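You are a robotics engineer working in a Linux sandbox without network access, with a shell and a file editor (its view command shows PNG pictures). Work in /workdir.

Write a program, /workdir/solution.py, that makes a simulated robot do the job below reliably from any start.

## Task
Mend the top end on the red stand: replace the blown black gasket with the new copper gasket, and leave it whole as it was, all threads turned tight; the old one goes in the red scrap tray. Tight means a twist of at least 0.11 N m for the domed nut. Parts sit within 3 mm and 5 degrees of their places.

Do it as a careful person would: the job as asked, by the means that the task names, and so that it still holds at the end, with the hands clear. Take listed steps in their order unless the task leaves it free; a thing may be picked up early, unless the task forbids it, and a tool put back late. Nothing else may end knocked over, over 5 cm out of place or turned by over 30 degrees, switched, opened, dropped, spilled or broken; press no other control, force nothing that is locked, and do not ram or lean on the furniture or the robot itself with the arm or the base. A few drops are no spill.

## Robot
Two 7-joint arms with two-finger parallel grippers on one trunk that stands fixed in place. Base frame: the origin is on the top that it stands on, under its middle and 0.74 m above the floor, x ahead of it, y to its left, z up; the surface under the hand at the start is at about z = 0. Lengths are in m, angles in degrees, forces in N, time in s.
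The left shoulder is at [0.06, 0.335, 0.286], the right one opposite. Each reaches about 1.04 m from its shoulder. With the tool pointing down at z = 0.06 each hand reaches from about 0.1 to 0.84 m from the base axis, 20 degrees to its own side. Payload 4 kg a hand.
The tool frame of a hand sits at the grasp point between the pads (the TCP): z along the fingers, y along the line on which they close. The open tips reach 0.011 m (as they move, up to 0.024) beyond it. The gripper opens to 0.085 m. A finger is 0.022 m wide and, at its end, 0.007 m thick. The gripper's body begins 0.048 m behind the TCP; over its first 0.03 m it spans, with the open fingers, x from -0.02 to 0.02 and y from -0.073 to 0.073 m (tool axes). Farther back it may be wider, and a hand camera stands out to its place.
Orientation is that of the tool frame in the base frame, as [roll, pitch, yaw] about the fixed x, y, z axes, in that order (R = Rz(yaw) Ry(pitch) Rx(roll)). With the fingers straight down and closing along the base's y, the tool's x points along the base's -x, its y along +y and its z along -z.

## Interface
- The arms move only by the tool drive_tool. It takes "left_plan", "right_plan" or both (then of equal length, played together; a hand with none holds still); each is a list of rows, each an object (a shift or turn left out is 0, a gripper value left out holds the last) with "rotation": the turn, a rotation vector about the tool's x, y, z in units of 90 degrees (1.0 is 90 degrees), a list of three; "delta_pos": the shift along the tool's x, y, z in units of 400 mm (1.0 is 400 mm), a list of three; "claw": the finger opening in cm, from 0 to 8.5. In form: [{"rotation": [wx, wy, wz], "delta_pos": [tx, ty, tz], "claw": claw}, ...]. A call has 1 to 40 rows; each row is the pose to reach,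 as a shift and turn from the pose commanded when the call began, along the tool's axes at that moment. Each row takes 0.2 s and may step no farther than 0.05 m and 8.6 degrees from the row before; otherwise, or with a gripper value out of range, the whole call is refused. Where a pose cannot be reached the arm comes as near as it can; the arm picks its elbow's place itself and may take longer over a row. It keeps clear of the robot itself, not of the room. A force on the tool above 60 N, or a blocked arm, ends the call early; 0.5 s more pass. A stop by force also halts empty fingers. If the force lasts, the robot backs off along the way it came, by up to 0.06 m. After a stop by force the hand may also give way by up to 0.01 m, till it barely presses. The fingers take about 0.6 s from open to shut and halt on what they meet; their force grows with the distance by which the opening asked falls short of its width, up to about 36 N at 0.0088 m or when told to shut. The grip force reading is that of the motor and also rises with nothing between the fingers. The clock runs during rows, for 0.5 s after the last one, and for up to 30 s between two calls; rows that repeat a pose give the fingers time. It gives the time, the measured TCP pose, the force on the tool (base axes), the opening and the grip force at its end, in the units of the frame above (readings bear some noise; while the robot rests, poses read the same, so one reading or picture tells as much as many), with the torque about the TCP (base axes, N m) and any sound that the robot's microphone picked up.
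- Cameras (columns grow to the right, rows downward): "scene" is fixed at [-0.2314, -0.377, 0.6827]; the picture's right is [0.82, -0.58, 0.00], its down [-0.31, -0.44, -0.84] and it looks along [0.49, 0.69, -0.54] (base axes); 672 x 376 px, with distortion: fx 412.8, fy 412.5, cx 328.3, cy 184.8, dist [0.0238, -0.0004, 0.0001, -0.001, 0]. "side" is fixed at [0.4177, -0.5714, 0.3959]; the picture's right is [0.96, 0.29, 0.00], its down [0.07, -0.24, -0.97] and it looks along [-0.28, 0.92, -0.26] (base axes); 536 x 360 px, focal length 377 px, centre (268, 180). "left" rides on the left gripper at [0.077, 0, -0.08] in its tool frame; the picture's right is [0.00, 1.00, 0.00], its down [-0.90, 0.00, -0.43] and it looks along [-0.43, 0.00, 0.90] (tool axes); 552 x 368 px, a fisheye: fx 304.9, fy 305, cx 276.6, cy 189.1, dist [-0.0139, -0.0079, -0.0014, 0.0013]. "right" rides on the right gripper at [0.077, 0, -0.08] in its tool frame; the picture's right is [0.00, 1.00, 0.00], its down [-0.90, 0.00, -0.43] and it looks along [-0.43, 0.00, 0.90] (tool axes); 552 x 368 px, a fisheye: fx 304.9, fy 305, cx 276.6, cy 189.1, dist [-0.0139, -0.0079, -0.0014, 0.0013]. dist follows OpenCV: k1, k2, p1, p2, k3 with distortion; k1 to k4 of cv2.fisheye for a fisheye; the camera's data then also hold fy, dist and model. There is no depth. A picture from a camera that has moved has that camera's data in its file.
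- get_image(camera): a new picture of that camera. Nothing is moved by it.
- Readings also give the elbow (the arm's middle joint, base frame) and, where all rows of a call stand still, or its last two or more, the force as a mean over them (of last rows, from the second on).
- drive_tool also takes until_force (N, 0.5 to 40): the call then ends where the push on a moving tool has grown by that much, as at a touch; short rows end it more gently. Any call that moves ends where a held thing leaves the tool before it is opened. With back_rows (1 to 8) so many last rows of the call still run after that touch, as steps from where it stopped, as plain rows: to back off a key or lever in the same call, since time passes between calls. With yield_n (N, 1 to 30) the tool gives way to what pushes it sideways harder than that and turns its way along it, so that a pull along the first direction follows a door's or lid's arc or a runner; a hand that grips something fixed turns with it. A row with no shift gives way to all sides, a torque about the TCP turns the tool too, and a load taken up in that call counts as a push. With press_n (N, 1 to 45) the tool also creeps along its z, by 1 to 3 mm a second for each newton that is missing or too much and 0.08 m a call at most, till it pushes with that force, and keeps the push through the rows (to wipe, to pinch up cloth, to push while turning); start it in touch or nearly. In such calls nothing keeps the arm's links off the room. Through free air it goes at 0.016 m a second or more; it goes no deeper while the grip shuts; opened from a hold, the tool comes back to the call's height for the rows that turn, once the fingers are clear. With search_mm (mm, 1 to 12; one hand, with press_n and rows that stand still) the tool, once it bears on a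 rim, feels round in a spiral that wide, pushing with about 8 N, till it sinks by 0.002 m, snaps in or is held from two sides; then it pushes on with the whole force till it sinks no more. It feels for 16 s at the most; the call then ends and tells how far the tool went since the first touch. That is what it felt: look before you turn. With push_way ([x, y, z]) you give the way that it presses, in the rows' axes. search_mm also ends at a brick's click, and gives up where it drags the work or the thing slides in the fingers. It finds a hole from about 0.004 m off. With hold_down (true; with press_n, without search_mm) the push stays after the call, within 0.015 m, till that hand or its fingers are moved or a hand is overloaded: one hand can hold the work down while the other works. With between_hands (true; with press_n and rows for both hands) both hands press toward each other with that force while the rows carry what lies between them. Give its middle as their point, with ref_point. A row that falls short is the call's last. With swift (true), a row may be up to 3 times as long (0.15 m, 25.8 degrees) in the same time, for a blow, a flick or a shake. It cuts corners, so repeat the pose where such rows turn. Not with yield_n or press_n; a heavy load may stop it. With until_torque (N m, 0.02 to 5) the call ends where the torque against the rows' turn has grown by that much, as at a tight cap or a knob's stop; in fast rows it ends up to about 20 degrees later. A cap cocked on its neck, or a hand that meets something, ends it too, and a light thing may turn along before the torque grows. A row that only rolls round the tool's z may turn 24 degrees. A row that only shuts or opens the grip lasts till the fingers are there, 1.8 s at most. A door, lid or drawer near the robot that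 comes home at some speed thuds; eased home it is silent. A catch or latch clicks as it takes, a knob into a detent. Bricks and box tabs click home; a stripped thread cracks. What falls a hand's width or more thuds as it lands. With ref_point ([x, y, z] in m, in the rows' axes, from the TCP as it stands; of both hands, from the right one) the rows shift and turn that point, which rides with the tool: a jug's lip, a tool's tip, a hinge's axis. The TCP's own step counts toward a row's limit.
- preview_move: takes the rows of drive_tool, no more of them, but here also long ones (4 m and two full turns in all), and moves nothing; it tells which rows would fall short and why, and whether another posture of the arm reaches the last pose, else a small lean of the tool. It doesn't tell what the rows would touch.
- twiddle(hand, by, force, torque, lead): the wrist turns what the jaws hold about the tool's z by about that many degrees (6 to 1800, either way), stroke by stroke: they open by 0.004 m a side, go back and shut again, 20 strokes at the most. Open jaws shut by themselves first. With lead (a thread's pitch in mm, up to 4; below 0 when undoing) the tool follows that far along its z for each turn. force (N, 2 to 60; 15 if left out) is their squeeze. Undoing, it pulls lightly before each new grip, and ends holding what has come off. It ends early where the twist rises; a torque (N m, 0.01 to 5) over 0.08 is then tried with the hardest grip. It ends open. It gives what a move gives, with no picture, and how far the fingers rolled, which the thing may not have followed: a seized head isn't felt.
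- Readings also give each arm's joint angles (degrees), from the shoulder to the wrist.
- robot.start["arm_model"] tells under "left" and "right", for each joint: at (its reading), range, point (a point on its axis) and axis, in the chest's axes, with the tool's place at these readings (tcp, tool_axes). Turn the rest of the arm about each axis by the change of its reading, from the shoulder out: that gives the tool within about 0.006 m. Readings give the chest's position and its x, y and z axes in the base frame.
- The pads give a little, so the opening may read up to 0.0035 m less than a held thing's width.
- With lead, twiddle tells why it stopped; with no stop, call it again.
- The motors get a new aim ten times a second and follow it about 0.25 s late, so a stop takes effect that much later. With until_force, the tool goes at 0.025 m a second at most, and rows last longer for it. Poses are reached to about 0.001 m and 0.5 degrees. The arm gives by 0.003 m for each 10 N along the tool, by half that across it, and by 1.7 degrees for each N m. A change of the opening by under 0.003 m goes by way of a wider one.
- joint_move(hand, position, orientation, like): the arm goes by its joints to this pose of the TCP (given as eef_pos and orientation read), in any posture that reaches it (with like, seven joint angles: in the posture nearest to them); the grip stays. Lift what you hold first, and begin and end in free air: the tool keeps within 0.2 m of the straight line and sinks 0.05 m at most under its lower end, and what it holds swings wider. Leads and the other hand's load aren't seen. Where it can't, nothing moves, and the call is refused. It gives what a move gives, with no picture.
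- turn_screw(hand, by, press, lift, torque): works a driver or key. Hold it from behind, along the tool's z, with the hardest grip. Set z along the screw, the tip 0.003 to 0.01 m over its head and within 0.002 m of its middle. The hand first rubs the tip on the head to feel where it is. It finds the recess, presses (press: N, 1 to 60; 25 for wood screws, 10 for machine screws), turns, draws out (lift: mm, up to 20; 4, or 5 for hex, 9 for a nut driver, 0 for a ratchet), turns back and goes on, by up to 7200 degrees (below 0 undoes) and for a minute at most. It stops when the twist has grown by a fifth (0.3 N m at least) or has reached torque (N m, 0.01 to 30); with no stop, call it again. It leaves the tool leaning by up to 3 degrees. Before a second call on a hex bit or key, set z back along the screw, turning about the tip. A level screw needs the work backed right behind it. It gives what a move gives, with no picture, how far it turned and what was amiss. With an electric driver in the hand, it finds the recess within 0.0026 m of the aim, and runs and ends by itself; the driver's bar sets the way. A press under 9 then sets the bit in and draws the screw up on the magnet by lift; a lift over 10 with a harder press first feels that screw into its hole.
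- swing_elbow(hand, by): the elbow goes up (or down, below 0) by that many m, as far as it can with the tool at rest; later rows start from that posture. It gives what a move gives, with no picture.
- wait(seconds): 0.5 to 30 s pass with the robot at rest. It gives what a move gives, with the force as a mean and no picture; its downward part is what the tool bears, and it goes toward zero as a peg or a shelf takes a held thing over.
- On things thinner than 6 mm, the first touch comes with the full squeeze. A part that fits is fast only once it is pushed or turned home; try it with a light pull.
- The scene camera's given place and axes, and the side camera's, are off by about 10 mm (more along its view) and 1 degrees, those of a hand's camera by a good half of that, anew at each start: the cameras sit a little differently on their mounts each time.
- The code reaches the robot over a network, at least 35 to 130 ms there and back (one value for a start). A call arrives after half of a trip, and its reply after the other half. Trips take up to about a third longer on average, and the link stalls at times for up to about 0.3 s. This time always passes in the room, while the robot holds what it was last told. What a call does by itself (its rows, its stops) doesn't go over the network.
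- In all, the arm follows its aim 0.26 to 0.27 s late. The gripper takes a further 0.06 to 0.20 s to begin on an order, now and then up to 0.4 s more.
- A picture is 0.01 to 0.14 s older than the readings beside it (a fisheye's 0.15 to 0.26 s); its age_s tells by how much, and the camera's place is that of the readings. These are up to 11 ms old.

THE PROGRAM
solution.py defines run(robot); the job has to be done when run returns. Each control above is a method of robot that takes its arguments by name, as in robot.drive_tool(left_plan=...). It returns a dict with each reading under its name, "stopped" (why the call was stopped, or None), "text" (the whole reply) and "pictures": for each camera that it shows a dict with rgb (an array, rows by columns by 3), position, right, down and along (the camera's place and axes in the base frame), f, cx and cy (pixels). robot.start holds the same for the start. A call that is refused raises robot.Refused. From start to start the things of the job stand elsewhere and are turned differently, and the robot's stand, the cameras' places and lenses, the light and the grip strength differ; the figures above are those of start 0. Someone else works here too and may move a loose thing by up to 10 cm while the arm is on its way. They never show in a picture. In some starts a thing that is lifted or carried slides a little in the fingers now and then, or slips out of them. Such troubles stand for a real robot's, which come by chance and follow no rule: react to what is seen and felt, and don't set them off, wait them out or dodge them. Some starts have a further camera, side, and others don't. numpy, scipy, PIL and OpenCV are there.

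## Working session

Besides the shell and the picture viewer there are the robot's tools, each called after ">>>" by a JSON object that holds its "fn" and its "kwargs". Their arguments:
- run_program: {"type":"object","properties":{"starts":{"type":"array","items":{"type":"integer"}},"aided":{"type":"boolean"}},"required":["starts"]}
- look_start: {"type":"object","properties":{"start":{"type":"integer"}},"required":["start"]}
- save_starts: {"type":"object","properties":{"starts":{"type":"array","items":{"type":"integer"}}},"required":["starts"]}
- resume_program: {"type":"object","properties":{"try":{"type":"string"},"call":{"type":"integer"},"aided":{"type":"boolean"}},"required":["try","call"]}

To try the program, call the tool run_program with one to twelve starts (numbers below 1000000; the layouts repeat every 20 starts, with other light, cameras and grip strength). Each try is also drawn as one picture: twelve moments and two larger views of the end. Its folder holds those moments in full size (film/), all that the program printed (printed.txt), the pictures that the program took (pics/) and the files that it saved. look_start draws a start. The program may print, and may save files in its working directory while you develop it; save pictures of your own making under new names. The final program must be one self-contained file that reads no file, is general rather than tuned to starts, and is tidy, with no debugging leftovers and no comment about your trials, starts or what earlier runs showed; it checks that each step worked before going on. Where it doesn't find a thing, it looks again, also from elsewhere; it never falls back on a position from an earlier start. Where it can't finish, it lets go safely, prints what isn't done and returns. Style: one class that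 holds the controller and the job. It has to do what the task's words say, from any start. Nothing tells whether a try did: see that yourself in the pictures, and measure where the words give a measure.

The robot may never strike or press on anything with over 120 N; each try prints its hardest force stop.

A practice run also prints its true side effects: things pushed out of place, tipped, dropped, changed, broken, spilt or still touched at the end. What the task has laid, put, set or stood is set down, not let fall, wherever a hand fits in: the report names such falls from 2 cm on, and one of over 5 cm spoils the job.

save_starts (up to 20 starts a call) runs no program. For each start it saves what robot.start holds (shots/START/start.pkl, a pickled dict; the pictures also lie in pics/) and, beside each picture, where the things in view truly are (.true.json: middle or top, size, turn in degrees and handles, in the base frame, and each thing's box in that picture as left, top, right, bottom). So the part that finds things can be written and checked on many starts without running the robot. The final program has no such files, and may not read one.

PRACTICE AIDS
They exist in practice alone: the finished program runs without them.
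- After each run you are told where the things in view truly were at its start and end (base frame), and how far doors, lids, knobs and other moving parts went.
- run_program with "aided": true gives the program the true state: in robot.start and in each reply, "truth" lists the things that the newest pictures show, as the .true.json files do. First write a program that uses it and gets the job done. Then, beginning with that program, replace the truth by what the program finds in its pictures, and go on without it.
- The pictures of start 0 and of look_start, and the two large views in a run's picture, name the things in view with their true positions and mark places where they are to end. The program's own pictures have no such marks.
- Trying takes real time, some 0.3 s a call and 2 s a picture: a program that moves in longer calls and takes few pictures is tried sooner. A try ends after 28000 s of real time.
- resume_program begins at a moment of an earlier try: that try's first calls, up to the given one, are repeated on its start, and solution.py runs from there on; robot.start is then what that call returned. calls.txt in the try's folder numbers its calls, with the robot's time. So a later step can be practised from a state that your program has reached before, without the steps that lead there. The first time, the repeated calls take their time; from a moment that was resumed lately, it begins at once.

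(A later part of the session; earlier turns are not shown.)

```bash
cd /workdir; sed -n 380,720p dev/job.py
```

```text
        points = pose[0] + model['points'] @ pose[1].T
        seen = self.visible(view, points, **{model['name']: (pose, model['solids'])})
        pixels = self.project(view, points[seen])
        along = self.project(view, points[seen] + 1e-4 * model['tangents'][seen] @ pose[1].T) - pixels
        return seen, pixels, along[:, ::-1] * [1, -1] / np.linalg.norm(along, axis=1)[:, None]

    def agreement(self, view, model, pose):
        """From 0 to 1: how well the picture shows this part, in its own colour, at this pose."""
        seen, pixels, normals = self.outline(view, model, pose)
        if seen.mean() < 0.2:
            return 0.0
        swatch = pose[0] + model['swatch'] @ pose[1].T
        swatch = swatch[self.visible(view, swatch, **{model['name']: (pose, [])})]
        if len(swatch):
            red, green, blue = np.median(self.sample(view, self.project(view, swatch)[None])[0], axis=0) + 1e-3
            if not model['tint'](red / green, blue / green):
                return 0.0
        across, along = (((self.sample(view, (pixels + way)[None]) - self.sample(view, (pixels - way)[None])) ** 2).sum(2)
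                         for way in (normals, normals[:, ::-1] * [1, -1]))
        return float(np.mean((across - along) / (across + along + 0.06 ** 2)))

    def match_edges(self, view, model, pose, span):
        """For each point of the model that shows: the strongest edge near it, within `span` metres."""
        seen, pixels, normals = self.outline(view, model, pose)
        if seen.sum() < 8:
            return None
        distances = np.linalg.norm(pose[0] + model['points'][seen] @ pose[1].T - self.camera(view)[0], axis=1)
        width = np.clip(span * view['focal'][0] / distances, 1.2, 30)
        steps = np.arange(-int(4 * width.max()) - 2, int(4 * width.max()) + 3) / 2
        profiles = self.sample(view, pixels[:, None] + steps[:, None] * normals[:, None])
        slopes = 2 * np.linalg.norm(np.gradient(ndimage.uniform_filter1d(profiles, 3, axis=0), axis=1), axis=2)
        peaks = (slopes[:, 1:-1] >= slopes[:, :-2]) & (slopes[:, 1:-1] > slopes[:, 2:])
        merit = peaks * np.sqrt(slopes[:, 1:-1]) * np.exp(-0.5 * (steps[1:-1] / width[:, None]) ** 2)
        best = merit.argmax(1) + 1
        before, at, after = (slopes[np.arange(len(best)), best + i] for i in (-1, 0, 1))
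        offsets = steps[best] + 0.25 * np.clip((before - after) / np.minimum(before - 2 * at + after, -1e-9), -1, 1)
        return view, seen, pixels + offsets[:, None] * normals, normals, np.clip(at / 0.06 - 0.15, 0, 1) * (merit.max(1) > 0)

    def adjust(self, matches, model, pose, free, tolerance):
        """Moves the pose onto the matched edges. `free` names its freedoms; a 'C' also frees the camera's mount."""
        matches = [match for match in matches if match]
        if not matches:
            return pose
        free = np.array([letter in free for letter in 'xyzXYZCCCCCC'])
        scale = np.repeat([1e-3, 1e-2, 1e-3, 3e-3], 3)
        weights = np.concatenate([match[4] for match in matches])

        def unpack(x):
            change = np.zeros(12)
            change[free] = x * scale[free]
            return (pose[0] + change[:3], pose[1] @ Rotation.from_rotvec(change[3:6]).as_matrix()), self.mount + change[6:]

        def misses(x):
            (place, axes), mount = unpack(x)
            points = place + model['points'] @ axes.T
            across = [((self.project(view, points[seen], mount) - pixels) * normals).sum(1)
                      for view, seen, pixels, normals, _ in matches]
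            return np.r_[np.concatenate(across) * weights, 0.1 * x]

        pose, self.mount = unpack(least_squares(misses, np.zeros(free.sum()), loss='cauchy', f_scale=tolerance, max_nfev=15).x)
        return pose

    def fit(self, views, model, pose, free='xyZ', spans=(0.003, 0.0015, 0.0008, 0.0005)):
        for span in spans:
            matches = [self.match_edges(view, model, pose, span) for view in views]
            pose = self.adjust(matches, model, pose, free, max(span * 600, 0.4))
        return pose

    def search(self, view, model, middle, radius, yaws=np.arange(-180, 180, 7.5), cell=0.002):
        """Yields the upright poses near `middle` at which the model's edges agree best with the picture."""
        size, count = int(np.linalg.norm(model['points'][:, :2], axis=1).max() / cell) + 2, int(radius / cell)
        grid = np.arange(-count - size, count + size + 1) * cell
        scores = np.zeros((len(yaws), 2 * count + 1, 2 * count + 1), np.float32)
        for z in np.unique(model['points'][:, 2]):
            image, valid = self.from_above(view, middle + up(z), grid)
            doubled = ((np.gradient(image, axis=1) + 1j * np.gradient(image, axis=0)) ** 2).sum(2)
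            field = valid * doubled / (np.abs(doubled) + 0.04 ** 2)
            field = cv2.GaussianBlur(np.dstack([field.real, field.imag]).astype(np.float32), (0, 0), 0.8)
            layer = model['points'][:, 2] == z
            for score, yaw in zip(scores, yaws):
                spots = np.rint((model['points'][layer] @ turn('z', yaw).T)[:, :2] / cell).astype(int) + size
                tangents = model['tangents'][layer] @ turn('z', yaw).T
                doubled = -(tangents[:, 0] + 1j * tangents[:, 1]) ** 2
                stamp = np.zeros((2 * size + 1, 2 * size + 1, 2), np.float32)
                np.add.at(stamp, (spots[:, 1], spots[:, 0]), np.c_[doubled.real, doubled.imag])
                score += cv2.matchTemplate(field, stamp, cv2.TM_CCORR)
        for _ in range(3):
            index, row, column = np.unravel_index(scores.argmax(), scores.shape)
            yield middle + np.array([column - count, row - count, 0]) * cell, turn('z', yaws[index])
            scores[:, max(row - 10, 0):row + 11, max(column - 10, 0):column + 11] = 0

    def best_fit(self, view, model, guesses, free):
        """The pose that the picture bears out, starting from the guesses; None if it bears out none."""
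        best, least = None, 0.5
        for guess in guesses:
            pose = self.fit([view], model, guess, free)
            agreement = self.agreement(view, model, pose)
            if agreement > least:
                best, least = pose, agreement
            if agreement > 0.65:
                break
        return best

    def spot(self, view, model, near, radius):
        """The part's pose in this picture: on the studs, if it was near them, or else on the bench."""
        pose = None
        if model is not TRAY and apart(near, self.engine[0]) < 0.07:
            seat = raised(self.engine, HEAD_SEAT if model is HEAD else GASKET_SEAT)
            hanging = ((seat[0] + up(z), seat[1] @ turn('x', angle)) for z in np.arange(0, 0.095, 0.01)
                       for angle in ((0,) if model is HEAD else (0, 10, -10, 20, -20, 30, -30)))
            pose = self.best_fit(view, model, [seat], 'xyzZ') or self.best_fit(view, model, hanging, 'xyzXYZ')
        for floor in model['floors']:
            free = 'xyZ' if model is TRAY else 'xyzXYZ' if floor < 0.01 and model is not HEAD else 'xyzZ'
            pose = pose or self.best_fit(view, model, self.search(view, model, level(near, floor), radius), free)
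        return pose

    def find(self, model, *views):
        """Finds a part in the given pictures or, failing that, in new ones taken round its last place."""
        near = self.poses.get(model['name'], self.engine)[0]
        for view in itertools.chain(views, self.look_around(near)):
            pose = self.spot(view, model, near, 0.03) or self.spot(view, model, near, 0.33)
            if pose:
                self.poses[model['name']] = pose
                return pose
        raise RuntimeError(f'the {model["name"]} is nowhere to be seen')

    def see_held(self):
        """Measures how the part sits in the fingers now. False if it is not there."""
        model, (place, axes), pivot = self.held[0], self.held_pose(), self.tool()[0] + 0.017 * self.tool()[1][:, 2]
        guesses = ((pivot + axes @ turn('x', angle) @ (axes.T @ (place - pivot) + shift), axes @ turn('x', angle))
                   for angle in (0, -6, 6, -12, 12, -20, 20, -30)
                   for shift in ((0, 0, 0), (0, 0, -0.005), (0, 0.005, 0), (0, -0.005, 0)))
        pose = self.opening() > 0.003 and self.best_fit(self.look(), model, guesses, 'xyzXZ')
        if pose:
            self.note_held(model, pose)
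        return bool(pose)

    def domes(self, view, near, radius, cell=0.0005):
        """The places of shiny domes that stand alone on the bench, the nearest to `near` first."""
        grid = np.arange(-radius - 0.02, radius + 0.02, cell)
        image, valid = self.from_above(view, level(near, 0.016), grid)
        white = image.min(2)
        distance = np.hypot(*np.mgrid[-40:41, -40:41]) * cell

        def mean(values, inner, outer):
            ring = ((distance >= inner) & (distance < outer)).astype(np.float32)
            return cv2.filter2D(values, -1, ring / ring.sum())

        light = cv2.GaussianBlur(white, (0, 0), 12) + 0.02
        gleam = (cv2.GaussianBlur(white, (0, 0), 4) - mean(white, 0.005, 0.008)) / light
        slope = np.hypot(*np.gradient(cv2.GaussianBlur(white, (0, 0), 1))) * valid / light
        alone = mean(slope, 0, 0.008) > np.maximum(3.5 * mean(slope, 0.016, 0.02), 0.05)
        peaks = (gleam == ndimage.maximum_filter(gleam, 25)) & (gleam > 0.35) & ndimage.binary_erosion(valid, iterations=10)
        places = [level(near + [grid[column], grid[row], 0]) for row, column in np.argwhere(peaks & alone)]
        return sorted((place for place in places if apart(place, near) < radius), key=lambda place: apart(place, near))

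    # ---------------------------------------------------------------- room on the bench

    def map_bench(self, views):
        """Maps how far each spot is from anything on the bench ('ground') and from anything tall ('air')."""
        grid = np.arange(-110, 111) * CELL
        points = self.engine[0] + np.stack(np.broadcast_arrays(grid, grid[:, None], 0), axis=-1)
        whole = {ENGINE['name']: (self.engine, np.array([[(-0.05, -0.054, 0.012), (0.05, 0.061, 0.195)]]))}
        layers = [self.from_above(view, self.engine[0], grid, **whole) for view in views]
        mosaic = np.ma.median(np.ma.array([np.log(np.maximum(image, 0.02)) for image, _ in layers],
                                          mask=[np.dstack([~valid] * 3) for _, valid in layers]), axis=0)
        known, mosaic = ~np.ma.getmaskarray(mosaic)[..., 0], mosaic.filled(0)
        hue = ndimage.uniform_filter(mosaic[..., ::2] - mosaic[..., 1:2], (2, 2, 1))
        local = np.abs((points - self.engine[0]) @ self.engine[1] - [0, 0.004, 0])[..., :2]
        off_stand = (local - [0.058, 0.07]).max(-1)
        robot = np.min([apart(points, base) for base in (up(0), LEFT_BASE, RIGHT_BASE)], axis=0) < 0.08
        free = np.zeros_like(known)
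        for bare, tolerance in (((off_stand > 0.008) & (off_stand < 0.022), 0.22),
                                (apart(points, np.array([0.06, 0.15, 0])) < 0.03, 0.07)):
            if (bare & known).any():
                alike = known & (np.linalg.norm(hue - np.median(hue[bare & known], axis=0), axis=2) < tolerance)
                alike &= ndimage.morphological_gradient(mosaic[..., 1], 3) < 0.3
                labels, _ = ndimage.label(ndimage.binary_opening(alike & ~robot, iterations=3))
                free |= np.isin(labels, labels[bare]) & (labels > 0)
        free = ndimage.binary_closing(free, iterations=2) & (off_stand > 0)
        tall = ndimage.binary_erosion(~free, iterations=12) | robot | ((local - [0.047, 0.055]).max(-1) < 0)
        self.bench = {'points': points, 'ground': ndimage.distance_transform_edt(free) * CELL,
                      'air': ndimage.distance_transform_edt(~tall) * CELL}

    def room(self, places, heading, need, kinds=('ground', 'air')):
        """How much room is to spare when the hand works at these places with this heading."""
        spare = [0.71 - apart(places, RIGHT_BASE), apart(places, RIGHT_BASE) - 0.27]
        for kind in kinds:
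            for ahead, aside, radius in need[kind]:
                points = places + turn('z', heading) @ (ahead, aside, 0)
                cells = (points - self.bench['points'][0, 0])[:, 1::-1].T / CELL
                spare.append(ndimage.map_coordinates(self.bench[kind], cells, order=1) - radius)
                if kind == 'ground':
                    spare += [apart(points, middle) - size - radius for middle, size in self.taken.values()]
        return np.min(spare, axis=0)

    def choose_spot(self, need, headings):
        """A free place near the engine to set something down, as the hand's pose there."""
        places = self.bench['points'][self.bench['ground'] > 0.015]
        merits = np.array([self.room(places, heading, need) for heading in headings])
        merits = np.where(merits > 0, np.minimum(merits, 0.016) - 0.02 * apart(places, self.engine[0]), -np.inf)
        for _ in range(40):
            which, best = np.unravel_index(merits.argmax(), merits.shape)
            if merits[which, best] == -np.inf:
                break
            hand = self.first_reachable([(level(places[best], need['height']), headings[which], 0)])
            if hand:
                return hand
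            merits[which, apart(places, places[best]) < 0.03] = -np.inf
        raise RuntimeError('there is no free place on the bench')

    def set_down(self, name, need, headings, width, force):
        """Stands the load on a free place and lets go. False if it was lost before that."""
        self.taken.pop(name, None)
        for attempt in range(ATTEMPTS):
            place, heading, lean = self.choose_spot(need, headings)
            if not self.travel(place + up(0.03), heading, lean + self.lean):
                return False
            self.feel(place - up(0.012), force)
            if not self.holds(width):
                return False
            if self.place[2] < place[2] + 0.008:
                self.taken[name] = level(self.place), need['radius']
                self.release()
                return True
            self.taken[name, attempt] = level(place), need['radius']
        raise RuntimeError('every place that looked free is in use')

    # ---------------------------------------------------------------- surveying

    def survey(self):
        try:
            self.stow_left_arm(25)
        except self.robot.Refused:
            self.travel(np.array([0.4, -0.2, 0.42]), self.heading)
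            self.stow_left_arm(25)
        for x, y, heading in ((0.25, 0.08, 180), (0.33, 0.08, 0), (0.35, -0.15, 90), (0.35, 0.2, 0), (0.55, 0, 0)):
            hand = self.first_reachable([(np.array([x, y, 0.42]), heading, 0)])
            if hand and self.travel(*hand, opening=0.085) and self.measure_engine(self.look()):
                return
        raise RuntimeError('the top end is nowhere to be seen')

    def measure_engine(self, overview):
        """Finds the top end, then looks at it from all sides, which also shows how the camera is mounted."""
        pose = next(self.search(overview, ENGINE, level(self.place), 0.26))
        if self.agreement(overview, ENGINE, self.fit([overview], ENGINE, pose, 'xyzZ')) < 0.35:
            return False
        studs = [pose[0] + pose[1] @ (x / 1000, y / 1000, 0) for x, y in STUDS]
        nearest = min(studs, key=lambda stud: apart(stud, LEFT_BASE))
        self.stow_left_arm(float(np.clip(-bearing(nearest - LEFT_BASE), 15, 60)))
        views = [overview]
        for heading, ahead, height in ((180, -0.01, 0.3), (90, -0.01, 0.3), (0, -0.01, 0.3), (0, 0.08, 0.42), (-90, -0.01, 0.3)):
            hand = self.first_reachable((level(pose[0], height) + turn('z', heading + off) @ (ahead, 0, 0), heading + off, 0)
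                                        for off in (0, 25, -25))
            if hand and self.travel(*hand):
                views.append(self.look())
        matches = []
        for view in views:
            own = next(self.search(view, ENGINE, pose[0], 0.026, bearing(pose[1][:, 0]) + np.array([-4, 0, 4]), 0.0015))
            matches.append(self.match_edges(view, ENGINE, self.fit([view], ENGINE, own, 'xyzZ'), 0.0006))
        for tolerance in (10, 2):
            pose = self.adjust(matches, ENGINE, pose, 'xyZC', tolerance)
        pose = self.fit(views, ENGINE, pose, 'xyZC', (0.0012, 0.0008, 0.0005, 0.0005))
        if len(views) < 4 or np.mean([self.agreement(view, ENGINE, pose) for view in views]) < 0.5:
            self.mount = np.zeros(6)
            return False
        self.engine, self.gasket_seat = pose, raised(pose, GASKET_SEAT)
        self.poses.update({HEAD['name']: raised(pose, HEAD_SEAT), OLD_GASKET['name']: self.gasket_seat})
        self.nuts = [{'name': f'nut {number}', 'stud': pose[0] + pose[1] @ (x / 1000, y / 1000, 0)}
                     for number, (x, y) in enumerate(STUDS, 1)]
        self.map_bench(views)
        self.find(TRAY, *views)
        gasket = self.find(NEW_GASKET, *views)
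        self.taken['tab'] = gasket[0] + gasket[1] @ TAB_GRIP, 0.055
        self.taken[HEAD['name']] = self.choose_spot(HEAD_ROOM, self.head_headings(pose))[0], HEAD_ROOM['radius']
        return True

    # ---------------------------------------------------------------- nuts

    def measure_stroke(self, nut):
        """Finds the headings between which the hand can turn over a stud: whole flats, starting square on."""
        stud, facing = nut['stud'], bearing(nut['stud'] - RIGHT_BASE)
        outward = max(bearing(stud - LEFT_BASE), -60)
        hand = self.first_reachable((level(stud, 0.225), outward + off, 0) for off in (0, 30, -30, 60, 120))
        if not hand:
            raise RuntimeError(f'{nut["name"]} is out of reach')
        self.travel(*hand, opening=NUT_OPEN)
        ends = []
        for side in (-1, 1):
            headings = np.r_[np.arange(self.heading, facing + side * 152, side * 8)[:39], facing + side * 152]
            count = self.reach([(level(stud, NUT_SEAT + NUT_GRIP), heading, 0, None) for heading in headings])
            ends.append(headings[max(count - 1, 0)])
        stroke = (ends[1] - ends[0]) // 60 * 60
        if stroke < 60:
            raise RuntimeError(f'there is no room to turn {nut["name"]}')
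        low = ends[0] + (bearing(self.engine[1][:, 1]) - ends[0]) % 60
        nut['low'] = low if low + stroke <= ends[1] else (ends[0] + ends[1] - stroke) / 2
        nut['high'] = nut['low'] + stroke

    def regrip(self, place, heading):
        """Waypoints that open the fingers, roll to the heading and shut them on the nut again."""
        return [(*self.here(), NUT_OPEN), (self.place, self.heading, 0, None),
                *self.line((self.place, self.heading, 0), (place, heading, 0)), (place, heading, 0, 0.0)]

    def unscrew(self, nut, risen=0.0):
        """Turns the nut up its stud, stroke by stroke, until a light pull takes it off."""
        stroke = nut['high'] - nut['low']
        for turned in np.arange(0, 3300, stroke):
            place = level(nut['stud'], min(NUT_SEAT + risen + PITCH * turned / 360, THREAD_START) + NUT_GRIP)
            end = place + up(PITCH * stroke / 360 + 0.0012)
            self.drive(self.regrip(place, nut['low']) + self.line((place, nut['low'], 0), (end, nut['high'], 0))
                       + [(end, nut['high'], 0, None)])
            if not self.holds(NUT_WIDTH):
                raise RuntimeError(f'the fingers do not find {nut["name"]} on its stud')
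            if (risen or turned + stroke >= 1800) and not self.feel(self.place + up(0.005), 6):
                return
        raise RuntimeError(f'{nut["name"]} does not come off')

    def park_nut(self, nut):
        """Stands the held nut on the bench and notes how it looks there. A lost nut is looked for later."""
        parked = self.holds(NUT_WIDTH) and self.set_down(nut['name'], NUT_ROOM, np.arange(-180, 180, 15), NUT_WIDTH, 2.5)
        nut.update(place=level(self.tool()[0]), heading=self.heading, gleam=None)
        if not parked:
            self.put_down()
            return
        self.travel(level(self.place, 0.08), self.heading)
        domes = self.domes(self.look(), nut['place'], 0.005)
        nut['gleam'] = domes[0] - nut['place'] if domes else None

    def take_off_nuts(self):
        for nut in self.nuts:
            self.measure_stroke(nut)
            self.move(self.place, nut['low'])
            if self.feel(level(nut['stud'], NUT_SEAT + NUT_GRIP), 8):
                raise RuntimeError(f'the fingers do not fit over {nut["name"]}')
            self.unscrew(nut)
            self.park_nut(nut)
            if nut['gleam'] is None:
                self.find_nut(nut)

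    def find_nut(self, nut):
```

```bash
cd /workdir; sed -n 720,1049p dev/job.py
```

```text
    def find_nut(self, nut):
        """Looks for a nut that is not where it was left, and for a heading with room to take it."""
        self.taken.pop(nut['name'], None)
        for view in self.look_around(nut['place']):
            for place in self.domes(view, nut['place'], 0.2):
                if any(apart(place, self.taken.get(other['name'], (up(0),))[0]) < 0.012 for other in self.nuts):
                    continue
                headings = sorted(range(-180, 180, 15), key=lambda heading: -min(
                    self.room(place[None], heading, NUT_ROOM, ['air'])[0], self.room(place[None], heading, NUT_ROOM)[0] + 0.02))
                hand = self.room(place[None], headings[0], NUT_ROOM, ['air'])[0] > -0.005 and self.first_reachable(
                    (level(place, NUT_GRIP), heading, 0) for heading in headings[:6])
                if hand:
                    nut.update(place=place, heading=hand[1], gleam=None)
                    self.taken[nut['name']] = place, NUT_ROOM['radius']
                    return
        raise RuntimeError(f'{nut["name"]} is nowhere to be seen')

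    def fetch_nut(self, nut):
        """Picks the nut up from the bench, on the tool's axis. False if that failed."""
        self.travel(level(nut['place'], 0.08), nut['heading'], opening=0.03)
        domes = self.domes(self.look(), nut['place'], 0.012)
        if not domes:
            self.find_nut(nut)
            return False
        untouched = nut['gleam'] is not None and apart(domes[0] - nut['gleam'], nut['place']) < 0.0012
        if not untouched:
            nut.update(place=domes[0], gleam=None)
        self.travel(level(nut['place'], 0.048), self.heading)
        if self.feel(level(nut['place'], NUT_GRIP), 6):
            self.put_down()
            return False
        self.grip(0.0)
        if not untouched:
            self.centre_nut()
        if not self.holds(NUT_WIDTH):
            self.put_down()
            return False
        self.taken.pop(nut['name'], None)
        return True

    def centre_nut(self):
        """Shuts the fingers on the standing nut from other sides, which slides it onto the tool's axis."""
        middle = self.heading
        for side in (60, -60, 0):
            if self.room(self.place[None], middle + side, NUT_ROOM, ['air'])[0] > 0 or not side:
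                if self.reach([(self.place, middle + side, 0, None)]):
                    self.drive(self.regrip(self.place, middle + side))

    def start_nut(self, nut):
        """Sets the held nut over the tip of its stud. False if it does not sink onto the thread."""
        sunk = THREAD_START + NUT_GRIP + 0.002
        if not self.travel(level(nut['stud'], STUD_TOP + NUT_GRIP + 0.007), nut['high']):
            return False
        self.feel(level(nut['stud'], sunk - 0.008), 3)
        if self.holds(NUT_WIDTH) and self.tool()[0][2] > sunk:
            self.drive([(*self.here(), None)] * 3, press_n=5, search_mm=3)
        return self.holds(NUT_WIDTH) and self.tool()[0][2] < sunk + 0.002 and apart(self.place, nut['stud']) < 0.004

    def run_down(self, nut):
        """Turns the started nut down until it resists. Gives the degrees turned, or 0 if the thread did not take."""
        stroke = nut['high'] - nut['low']
        way = [(level(nut['stud'], self.place[2]), nut['high'], 0, None)]
        for turned in np.arange(stroke, 3300, stroke):
            end = level(nut['stud'], max(THREAD_START - PITCH * turned / 360, NUT_SEAT) + NUT_GRIP)
            self.drive(way)
            if not self.drive(self.line(self.here(), (end - up(0.0006), nut['low'], 0)), until_torque=0.1):
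                turned -= self.heading - nut['low']
                if turned > 1800 or self.tighten(nut) >= TORQUE_ENOUGH:
                    return turned
            if not self.holds(NUT_WIDTH) or turned - stroke < 600 <= turned and not self.feel(self.place + up(0.004), 5):
                return 0
            way = self.regrip(end, nut['high'])
        return 0

    def tighten(self, nut):
        """Turns the gripped nut on in small steps until the twist is reached or the jaws begin to give.

        Gives the highest twist that lasted for three steps."""
        place, twists, narrowest = level(nut['stud'], self.place[2]), [], self.opening()
        for _ in range(36):
            if self.heading - 4 < nut['low']:
                self.drive(self.regrip(place, self.heading + 60))
            self.drive([(place, self.heading - 4, 0, None)] * 2)
            twists.append(self.reading['right_moment'][2])
            narrowest = min(narrowest, self.opening())
            giving = narrowest < NUT_WIDTH + 0.0005 and self.opening() > narrowest + 0.001
            if len(twists) >= 3 and (np.mean(twists[-3:]) > TORQUE_AIM or giving):
                break
        nut['flats'] = self.heading + 12
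        return float(np.convolve(twists, np.ones(3) / 3, 'valid').max()) if self.holds(NUT_WIDTH) else 0.0

    def put_on_nut(self, nut):
        for _ in range(2 * ATTEMPTS):
            if not self.fetch_nut(nut):
                continue
            turned = self.start_nut(nut) and self.run_down(nut)
            if turned > 1800:
                self.drive(self.regrip(level(nut['stud'], NUT_SEAT + NUT_GRIP), self.heading))
                self.tighten(nut)
                self.release()
                return
            if turned:
                self.unscrew(nut, THREAD_START - NUT_SEAT - PITCH * turned / 360)
            self.park_nut(nut)
        raise RuntimeError(f'{nut["name"]} does not go onto its stud')

    def put_on_nuts(self):
        for nut in self.nuts:
            self.put_on_nut(nut)

    def check_nuts(self):
        """Goes over all nuts crosswise once more, now that the head is drawn down, and measures their twist."""
        for nut in self.nuts:
            for _ in range(3):
                self.travel(level(nut['stud'], 0.225), nut['high'] - (nut['high'] - nut['flats']) % 60, opening=NUT_OPEN)
                self.feel(level(nut['stud'], NUT_SEAT + NUT_GRIP), 8)
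                self.grip(0.0)
                twist = self.tighten(nut)
                self.release()
                if twist >= TORQUE_ENOUGH:
                    print(f'{nut["name"]} is tight: {twist:.2f} N m')
                    break
            else:
                raise RuntimeError(f'{nut["name"]} bears only {twist:.2f} N m')

    # ---------------------------------------------------------------- head and gaskets

    @staticmethod
    def head_headings(pose):
        return bearing(pose[1][:, 1]) + np.array([0, 180])

    def grasps(self, model, pose):
        """Yields the hand's poses that can take the part, the best first."""
        if model is HEAD:
            for heading in self.head_headings(pose):
                yield pose[0] + pose[1] @ HEAD_GRIP, heading, 0
            return
        heading, tab = bearing(pose[1][:, 0]) + 90, pose[0] + pose[1] @ TAB_GRIP
        if tab[2] < 0.012:
            yield level(tab, max(tab[2] - 0.002, 0) + tip_reach(TAB_WIDTH)), heading, 0
            return
        for lean in (15, 10, 5, 0):
            yield tab - 0.017 * tool_axes(heading, lean)[:, 2], heading, lean

    def approach(self, model):
        """Hovers over the part's grip and sees the part from there. Gives its pose and the grasp."""
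        for _ in range(ATTEMPTS):
            pose = self.poses[model['name']]
            hand = self.first_reachable(self.grasps(model, pose))
            views = []
            if hand:
                hover = max(hand[0][2] + 0.085, 0.22 if apart(hand[0], self.engine[0]) < 0.1 else 0)
                self.travel(level(hand[0], hover), *hand[1:], opening=HEAD_OPEN if model is HEAD else TAB_OPEN)
                views.append(self.look())
            seen = self.find(model, *views)
            if hand and apart(self.place, hand[0]) < 0.001 and np.linalg.norm(seen[0] - pose[0]) < 0.012:
                hand = self.first_reachable(self.grasps(model, seen))
                if hand and abs(hand[1] - self.heading) < 7:
                    return seen, hand
        raise RuntimeError(f'the {model["name"]} is out of reach')

    def take(self, model, pose, hand):
        """Grips the part below the hovering hand and lifts it clear. False if it is not in the fingers then."""
        width, force = (HEAD_WIDTH, 15) if model is HEAD else (TAB_WIDTH, 6)
        self.move(level(hand[0], self.place[2]), *hand[1:])
        self.settle()
        if self.feel(hand[0], force / 2 + 1):
            blocked = self.place[2] > hand[0][2] + 0.005
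            self.move(self.place + up(0.05 if blocked else 0.0013))
            if blocked:
                return False
        if model is OLD_GASKET and self.seated(pose, GASKET_SEAT):
            close = self.best_fit(self.look(), model, [self.gasket_seat], 'xyZ')
            if close and apart(close[0], self.engine[0]) < 0.002:
                self.gasket_seat = pose = close
        self.grip(0.0)
        self.note_held(model, pose)
        if self.holds(width):
            self.feel(self.place + up(0.012), 10 + force)
        if self.holds(width) and apart(pose[0], self.engine[0]) < 0.03:
            clear = self.place + up(STUD_TOP + 0.014 - self.held_pose()[0][2] + 0.07 * np.sin(np.radians(tilt(pose))))
            for _ in range(ATTEMPTS):
                if not self.feel(clear, force) or not self.holds(width):
                    break
        if self.holds(width) and self.see_held() and (apart(pose[0], self.engine[0]) > 0.03
                                                      or self.held_pose()[0][2] > STUD_TOP + 0.004):
            return True
        self.put_down()
        return False

    def seated(self, pose, height):
        return (np.linalg.norm(pose[0] - self.engine[0] - up(height)) < 0.003
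                and Rotation.from_matrix(pose[1] @ self.engine[1].T).magnitude() < np.radians(4))

    def lower_onto_studs(self, seat, width, force):
        """Threads the held part over the studs and lets go of it on its seat. False if it did not get there."""
        hand = self.first_reachable([self.hand_for((level(seat[0], STUD_TOP + 0.012), seat[1]))])
        if not hand or not self.travel(*hand):
            return False
        for attempt in range(2 * ATTEMPTS):
            if not self.holds(width) or not self.see_held():
                return False
            place, heading, lean = self.hand_for(seat)
            height = self.held_pose()[0][2] - seat[0][2]
            if height < 0.003:
                self.release()
                return True
            self.move(place + up(height + (0.002 if attempt else -0.003)), heading, lean)
            if not attempt:
                self.settle()
            self.feel(place - up(0.004), force + attempt / 2)
            if self.holds(width) and attempt % 2 and self.held_pose()[0][2] > STUD_TOP - 0.006:
                self.drive([(*self.here(), None)] * 3, press_n=5, search_mm=4)
                self.feel(level(self.place, place[2] - 0.004), force)
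        return False

    def park_head(self):
        if not (self.holds(HEAD_WIDTH) and self.set_down(HEAD['name'], HEAD_ROOM, [self.heading], HEAD_WIDTH, 8)):
            self.put_down()

    def take_off_head(self):
        for _ in range(ATTEMPTS):
            pose, hand = self.approach(HEAD)
            if pose[0][2] < 0.01:
                self.taken[HEAD['name']] = pose[0], HEAD_ROOM['radius']
                return
            if self.take(HEAD, pose, hand):
                self.park_head()
        raise RuntimeError('the head does not come off')

    def put_on_head(self):
        for _ in range(ATTEMPTS):
            pose, hand = self.approach(HEAD)
            if self.seated(pose, HEAD_SEAT):
                self.taken.pop(HEAD['name'], None)
                return
            if self.take(HEAD, pose, hand) and not self.lower_onto_studs(raised(self.engine, HEAD_SEAT), HEAD_WIDTH, 8):
                self.move(level(self.place, max(self.place[2], STUD_TOP + 0.014 + HEAD_GRIP[2])), step=0.01)
                self.park_head()
        raise RuntimeError('the head does not go onto its seat')

    def lay_in_tray(self):
        """Lays the held gasket flat in the tray, whichever way round the arm can."""
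        for _ in range(ATTEMPTS):
            tray = self.poses[TRAY['name']]
            ways = sorted((tray[1], tray[1] @ turn('z', 180)), key=lambda axes: -axes[:, 1] @ self.engine[1][:, 1])
            goals = [self.hand_for((level(tray[0], TRAY_FLOOR) + axes @ (0, 0.019, 0), axes)) for axes in ways]
            hand = self.first_reachable((place, heading, min(lean, most)) for most in (30, 8) for place, heading, lean in goals)
            if not hand:
                raise RuntimeError('the scrap tray is out of reach')
            if not self.travel(hand[0] + up(0.04), *hand[1:]):
                return
            if apart(self.find(TRAY, self.look())[0], tray[0]) < 0.006 and apart(self.place, hand[0]) < 0.001:
                self.feel(hand[0] - up(0.003), 3)
                self.release()
                self.move(self.place + up(0.08))
                return

    def in_tray(self, pose):
        tray = self.poses[TRAY['name']]
        outline = (pose[0] + OLD_GASKET['points'] @ pose[1].T - tray[0]) @ tray[1]
        return bool((np.abs(outline) < [0.061, 0.084, 0.02]).all())

    def scrap_old_gasket(self):
        for _ in range(ATTEMPTS):
            pose, hand = self.approach(OLD_GASKET)
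            if not self.take(OLD_GASKET, pose, hand):
                continue
            self.lay_in_tray()
            if self.held:
                self.put_down()
            view = self.look()
            self.find(TRAY, view)
            if self.in_tray(self.find(OLD_GASKET, view)):
                return
        raise RuntimeError('the old gasket does not get into the tray')

    def put_on_new_gasket(self):
        for _ in range(ATTEMPTS):
            pose, hand = self.approach(NEW_GASKET)
            if self.seated(pose, GASKET_SEAT):
                return
            if self.take(NEW_GASKET, pose, hand) and not self.lower_onto_studs(self.gasket_seat, TAB_WIDTH, 3):
                self.put_down()
        raise RuntimeError('the new gasket does not go onto its seat')

    def inspect(self):
        """A last look from above, with the hand clear: the head on its seat, the old gasket in the tray."""
        self.move(level(self.place, 0.3))
        for view in self.look_around(self.engine[0]):
            pose = self.best_fit(view, ENGINE, [self.engine], 'xyzZ')
            if pose and self.seated(pose, 0):
                self.find(TRAY, view)
                if not self.in_tray(self.find(OLD_GASKET, view)):
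                    self.scrap_old_gasket()
                return
        raise RuntimeError('the top end does not look whole')

    # ---------------------------------------------------------------- the job

    def repair(self):
        steps = [('find the parts', self.survey),
                 ('take off the nuts', self.take_off_nuts),
                 ('lift off the head', self.take_off_head),
                 ('put the old gasket in the scrap tray', self.scrap_old_gasket),
                 ('lay the new gasket', self.put_on_new_gasket),
                 ('put the head back', self.put_on_head),
                 ('screw on the nuts', self.put_on_nuts),
                 ('check that the nuts are tight', self.check_nuts),
                 ('inspect the work', self.inspect)]
        for done, (_, step) in enumerate(steps):
            try:
                step()
            except (RuntimeError, self.robot.Refused) as trouble:
                print(f'Stopped: {trouble}. Not done: {", ".join(name for name, _ in steps[done:])}.')
                self.give_up()
                return
        print('The top end is mended.')

    def give_up(self):
        try:
            self.adopt_measured_pose()
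            self.put_down()
            self.move(level(self.place, max(self.place[2], 0.3)))
        except (RuntimeError, self.robot.Refused) as trouble:
            print(f'The hand could not be drawn clear: {trouble}.')


def run(robot):
    TopEndRepair(robot).repair()
```

```bash
cd /workdir; cat dev/tools.py; cat dev/q1.py; cat dev/mock.py; cat dev/lg.sh; grep -n "def mkview" -A25 dev/eye.py; cat dev/q9.py | head -40; cat dev/q5.py | head -30
```

```text
import pickle,glob,sys,os
import numpy as np, cv2
from scipy.spatial.transform import Rotation as Rot
def load(run,pat='*'):
    d=f'/workdir/runs/{run}'
    return [pickle.load(open(f,'rb')) for f in sorted(glob.glob(f'{d}/v{pat}.pkl'))]
def cam_axes(p):
    return np.array([p['right'],p['down'],p['along']],float).T
def project(p,X,C=None,A=None):
    C=np.array(p['position']) if C is None else C
    A=cam_axes(p) if A is None else A
    v=(np.atleast_2d(X)-C)@A
    if p.get('model')=='fisheye':
        r=np.hypot(v[:,0],v[:,1]); th=np.arctan2(r,v[:,2]); k=p['dist']
        td=th*(1+k[0]*th**2+k[1]*th**4+k[2]*th**6+k[3]*th**8)
        s=td/np.maximum(r,1e-12)
        return np.c_[p['f']*v[:,0]*s+p['cx'],p['fy']*v[:,1]*s+p['cy']]
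    x=v[:,0]/v[:,2];y=v[:,1]/v[:,2]
    if p.get('model')=='radial':
        k=p['dist'];r2=x*x+y*y;g=1+k[0]*r2+k[1]*r2*r2+k[4]*r2**3
        x,y=x*g+2*k[2]*x*y+k[3]*(r2+2*x*x),y*g+k[2]*(r2+2*y*y)+2*k[3]*x*y
    return np.c_[p['f']*x+p['cx'],p.get('fy',p['f'])*y+p['cy']]
def crop(p,X,half=100,zoom=3,gamma=1.0):
    u,v=project(p,X)[0]
    M=np.array([[zoom,0,-(u-half)*zoom],[0,zoom,-(v-half)*zoom]],float)
    im=cv2.warpAffine(p['rgb'],M,(int(2*half*zoom),int(2*half*zoom)),flags=cv2.INTER_CUBIC)
    return (255*(im/255.)**gamma).astype(np.uint8)
def montage(ims,cols,name,labels=None):
    h=max(i.shape[0] for i in ims);w=max(i.shape[1] for i in ims)
    rows=(len(ims)+cols-1)//cols
    W=np.zeros((rows*h,cols*w,3),np.uint8)
    for k,i in enumerate(ims):
        if i.ndim==2: i=np.dstack([i]*3)
        i=np.ascontiguousarray(i)
        if labels: 
            i=i.copy(); cv2.putText(i,str(labels[k]),(3,14),0,0.5,(255,255,0),1,cv2.LINE_AA)
        W[(k//cols)*h:(k//cols)*h+i.shape[0],(k%cols)*w:(k%cols)*w+i.shape[1]]=i
    cv2.imwrite(f'/workdir/pics/{name}.png',W[:,:,::-1])
from scipy.optimize import least_squares
def rays_cam(p,uv):
    uv=np.atleast_2d(uv).astype(float)
    x=(uv[:,0]-p['cx'])/p['f'];y=(uv[:,1]-p['cy'])/p['fy'];td=np.hypot(x,y);th=td.copy();k=p['dist']
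    for i in range(6): th=td/(1+k[0]*th**2+k[1]*th**4+k[2]*th**6+k[3]*th**8)
    s=np.sin(th)/np.maximum(td,1e-9)
    return np.c_[x*s,y*s,np.cos(th)]
def corr(p,m):
    A=Rot.from_matrix(cam_axes(p)).as_matrix()
    return np.array(p['position'])+A@m[:3],A@Rot.from_rotvec(m[3:6]).as_matrix()
def fixed(p,m):
    C,A=corr(p,m);q=dict(p);q['position']=C;q['right'],q['down'],q['along']=A.T;return q
def sift_cal(P,verbose=True):
    sift=cv2.SIFT_create(contrastThreshold=0.02,enable_precise_upscale=True)
    F=[]
    for p in P:
        g=cv2.cvtColor(p['rgb'],cv2.COLOR_RGB2GRAY);mask=np.full(g.shape,255,np.uint8);mask[225:]=0
        k,d=sift.detectAndCompute(g,mask);F.append((rays_cam(p,[x.pt for x in k]),d))
    M=[];bf=cv2.BFMatcher()
    for i in range(len(P)):
        for j in range(i):
            if np.linalg.norm(np.array(P[i]['position'])-P[j]['position'])<0.03: continue
            m=[(a.queryIdx,a.trainIdx) for a,b in bf.knnMatch(F[i][1],F[j][1],k=2) if a.distance<0.7*b.distance]
            if len(m)>3: m=np.array(m);M.append((i,j,F[i][0][m[:,0]],F[j][0][m[:,1]]))
    def res(m):
        cs=[corr(p,m) for p in P];out=[]
        for i,j,a,b in M:
            a=a@cs[i][1].T;b=b@cs[j][1].T;t=cs[j][0]-cs[i][0]
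            na=np.cross(t,a);nb=np.cross(t,b)
            out.append(305*(na*b).sum(1)/np.sqrt((na**2).sum(1)+(nb**2).sum(1)))
        return np.concatenate(out)
    m=np.zeros(6)
    for fs in (5,1.5,0.5):
        r=least_squares(res,m,loss='cauchy',f_scale=fs,x_scale=[0.001]*3+[0.003]*3);m=r.x
    e=res(m)
    if verbose: print('n',len(e),'inl',(abs(e)<1).sum(),'rms',e[abs(e)<1].std().round(2),'t',(m[:3]*1000).round(2),'w',np.degrees(m[3:]).round(2))
    return m
def ortho(p,O,U,V,hu,hv,res=0.0002,grid=0.005,gamma=1.0):
    a=np.arange(-hu,hu+1e-9,res);b=np.arange(-hv,hv+1e-9,res)
    X=np.array(O)+a[None,:,None]*np.array(U)-b[:,None,None]*np.array(V)
    uv=project(p,X.reshape(-1,3)).reshape(len(b),len(a),2).astype(np.float32)
    im=cv2.remap(p['rgb'],uv[...,0],uv[...,1],cv2.INTER_CUBIC)
    im=(255*(im/255.)**gamma).astype(np.uint8)
    if grid:
        for x in np.arange(-int(hu/grid),int(hu/grid)+1):
            for y in np.arange(-int(hv/grid),int(hv/grid)+1):
                c=(int(round((x*grid+hu)/res)),int(round((hv-y*grid)/res)))
                cv2.circle(im,c,2 if x%2==0 and y%2==0 else 0,(255,0,255) if x and y else (0,255,0),-1)
    return im
from tools import *
EC={0:(.185,.205),2:(.185,.205),5:(.185,.205),6:(.185,.155),7:(.285,.205),8:(.185,.255),11:(.285,.155),16:(.235,.205),19:(.235,.105)}
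for k in (1,3,9,10,13): EC[k]=(.285,.105)
for k in (4,12,14,15,17,18): EC[k]=(.185,.105)
def eng(s): return np.r_[EC[s%20],0]
def tags(P):
    D={}
    for p in P: D.setdefault(p['tag'],p)
    return D
if __name__=='__main__':
    M={}
    for s in (1,23,50,19,17,24,46,7,8):
        P=load(f'012_start{s}'); Q=P[:7]+[p for p in P[7:] if p['tag'] in('nutlow',)][:1]
        M[s]=sift_cal(Q)
    pickle.dump(M,open('M12.pkl','wb'))
import pickle,sys,json,os,glob,numpy as np,importlib.util
from scipy.spatial.transform import Rotation as Rot
class R:
    class Refused(Exception): pass
    def __init__(s,n):
        s.start=pickle.load(open(f'/workdir/shots/{n}/start.pkl','rb')); s.l={k:v for k,v in s.start.items() if k not in('pictures',)}
        tr={}
        for f in glob.glob(f'/workdir/shots/{n}/pics/*.true.json'):
            for x in json.load(open(f))['things']: tr[x['name']+str(x.get('centre'))]=x
        s.start['truth']=list(tr.values()); s.l['stopped']=None; s.l['text']=''; s.rows=0
    def drive_tool(s,right_plan=None,left_plan=None,**kw):
        if right_plan:
            assert len(right_plan)<=40
            p=np.zeros(3);Q=Rot.identity()
            for r in right_plan:
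                q=np.array(r['delta_pos'])*.4;W=Rot.from_rotvec(np.array(r['rotation'])*90,degrees=True); w=(Q.inv()*W).as_rotvec(degrees=True)
                assert np.linalg.norm(q-p)<=0.05 and (np.linalg.norm(w)<=8.6 or (np.hypot(*w[:2])<0.01 and abs(w[2])<=24 and np.linalg.norm(q-p)<0.002)),(q-p,w)
                p,Q=q,W; s.rows+=1
                if 'claw' in r: s.l['right_opening']=r['claw']/100
            R0=Rot.from_euler('xyz',s.l['right_orientation'],degrees=True)
            s.l['right_eef_pos']=(s.l['right_eef_pos']+R0.apply(p)).tolist(); s.l['right_orientation']=(R0*Q).as_euler('xyz',degrees=True).tolist()
        return s.l
    def joint_move(s,**k): return s.l
    def wait(s,**k): return s.l
    def twiddle(s,**k): return s.l
    def preview_move(s,**k): return {}
    def get_image(s,camera): return {'pictures':{camera:{}},'truth':s.start['truth']}
if __name__=='__main__':
    spec=importlib.util.spec_from_file_location('sol','/workdir/solution.py');m=importlib.util.module_from_spec(spec);spec.loader.exec_module(m)
    os.makedirs('/tmp/mock',exist_ok=True);os.chdir('/tmp/mock'); m.held=lambda d,w:True; m.near=lambda t,n,p:{'centre':p}
    for n in sys.argv[1:]:
        r=R(int(n)); m.run(r); L=open('log.txt').read().split('\n'); print(n,r.rows*0.2,[l[l.index('['):][:-14] for l in L if 'spot' in l]); print('\n'.join(L[-6:])[-400:] if 'Trace' in ''.join(L) else '')
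#!/bin/bash
# lg.sh run start from-pattern count
sed -n "/$3/,\$p" /workdir/runs/$1_start$2/log.txt | head -${4:-40} | sed -E 's/, /,/g; s/ J \[[^]]*\]//; s/stopped in row [0-9]+ \(right hand\): the /STOP /; s/   T //; s/finned cylinder //; s/rocker //' | cut -c1-${5:-175}
143:def mkview(p):
144-    image = cv2.GaussianBlur(p['rgb'].astype(np.float32), (0, 0), 0.6)
145-    return {'image': image / np.median(image.max(2)), 'position': np.array(p['position'], float),
146-            'axes': Rotation.from_matrix(np.array([p['right'], p['down'], p['along']], float).T).as_matrix(),
147-            'focal': np.array([p['f'], p['fy']]), 'centre': np.array([p['cx'], p['cy']]), 'dist': list(p['dist']),
148-            'tool': (np.array(p['right_eef_pos']), Rotation.from_euler('xyz', p['right_orientation'], degrees=True).as_matrix()),
149-            'opening': p['right_opening'], 'tag': p['tag'], 'truth': p.get('truth'), 'rgb': p['rgb']}
from q6 import *
import json
TL=plate(62.5,-85,85,8,24); TRAY=shape(TL)
def things(s):
    T={}
    for f in glob.glob(f'/workdir/shots/{s%20}/pics/*.true.json'):
        for x in json.load(open(f))['things']: T[x['name']]=x
    return T
if __name__=='__main__':
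  items=[]
  for run,s in RUNS:
    D,e=setup(run,s); E=eng(s); T=things(s); out=[s]
    for k in('survey180','survey0'):
        v=D[k]; t=time.time()
        P,R=gtrue(T['new copper gasket']); pose,sc=e.search([v],NEW,E+up(0.02),0.33,np.arange(-180,180,7.5),0.002); pose,sh=e.fit([v],NEW,pose)
        pose2,sc2=e.search([v],NEW,E+[0,0.3,0.02],0.25,np.arange(-180,180,7.5),0.002); _,sh2=e.fit([v],NEW,pose2)
        im,ok=e.from_above(v,pose[0][0]+np.array([-0.028,0.028]),pose[0][1]+np.array([0,0.01]),0.022); c=im.mean((0,1))
        out+=['G',((pose[0]-P)*1000)[:2].round().tolist(),round(sc,2),round(sh,2),'false',round(sc2,2),round(sh2,2),(c/c[1])[[0,2]].round(2).tolist()]
    print(*out); out=[' ']
    for k in('survey180','survey0'):
        v=D[k]
        P=np.array(T['scrap tray']['top'])*[1,1,0]; pose,sc=e.search([v],TRAY,E,0.33,np.arange(-90,90,5),0.002); pose,sh=e.fit([v],TRAY,pose)
        im,ok=e.from_above(v,P[0]+np.array([-0.028,0.028]),P[1]+np.array([0,0.01]),0.004); c=im.mean((0,1))
        im,ok=e.from_above(v,E[0]+np.array([0.05,0.06]),E[1]+np.array([-0.33,-0.34]),0.004); c2=im.mean((0,1))
        out+=['T',((pose[0]-P)*1000)[:2].round().tolist(),round(sc,2),round(sh,2),(c/c[1])[[0,2]].round(2).tolist(),(c2/c2[1])[[0,2]].round(2).tolist()]
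        items.append((e,v,(P,turn('z',T['scrap tray']['yaw']+90))))
    print(*out)
  linecal(items,TL,[])
from q3 import *
EP=pickle.load(open('E12.pkl','rb'))
SL=top+g['holes']
STACK=shape(SL,SOLID)
def tr(v,name):
    for x in v['truth'] or []:
        if x['name']==name: return x
if __name__=='__main__':
  items=[];ims=[]
  for s in (1,23,50,19,17,24,46):
    D,e=setup('012',s,'*'); print('start',s)
    for k in ('stack_above','stack_grip','lift100','stacklow','stackset','parked','regrip','stackover','stackin'):
        if k not in D: continue
        v=D[k]; c=tr(v,'rocker carrier')
        if not c: continue
        P=np.array(c['centre'])-up(0.065)
        pose,sh=e.fit([v],STACK,(P,turn('z',c['yaw']+90)),free=(1,1,1,0,0,1))
        items.append((e,v,pose))
        if s in (1,23,50): print('  ',k,'vs truth',((pose[0]-P)*1000).round(1),round(bearing(pose[1][:,0])-c['yaw']-90,1),'rel tcp',((pose[0]-v['tool'][0])*1000).round(1),round(sh,2))
        if s==23 and k in('stack_above','stack_grip','parked','stackover'): ims.append(overlay(e,v,STACK,pose,150,2.6))
  montage(ims,2,'a'); linecal(items,SL,SOLID)
```

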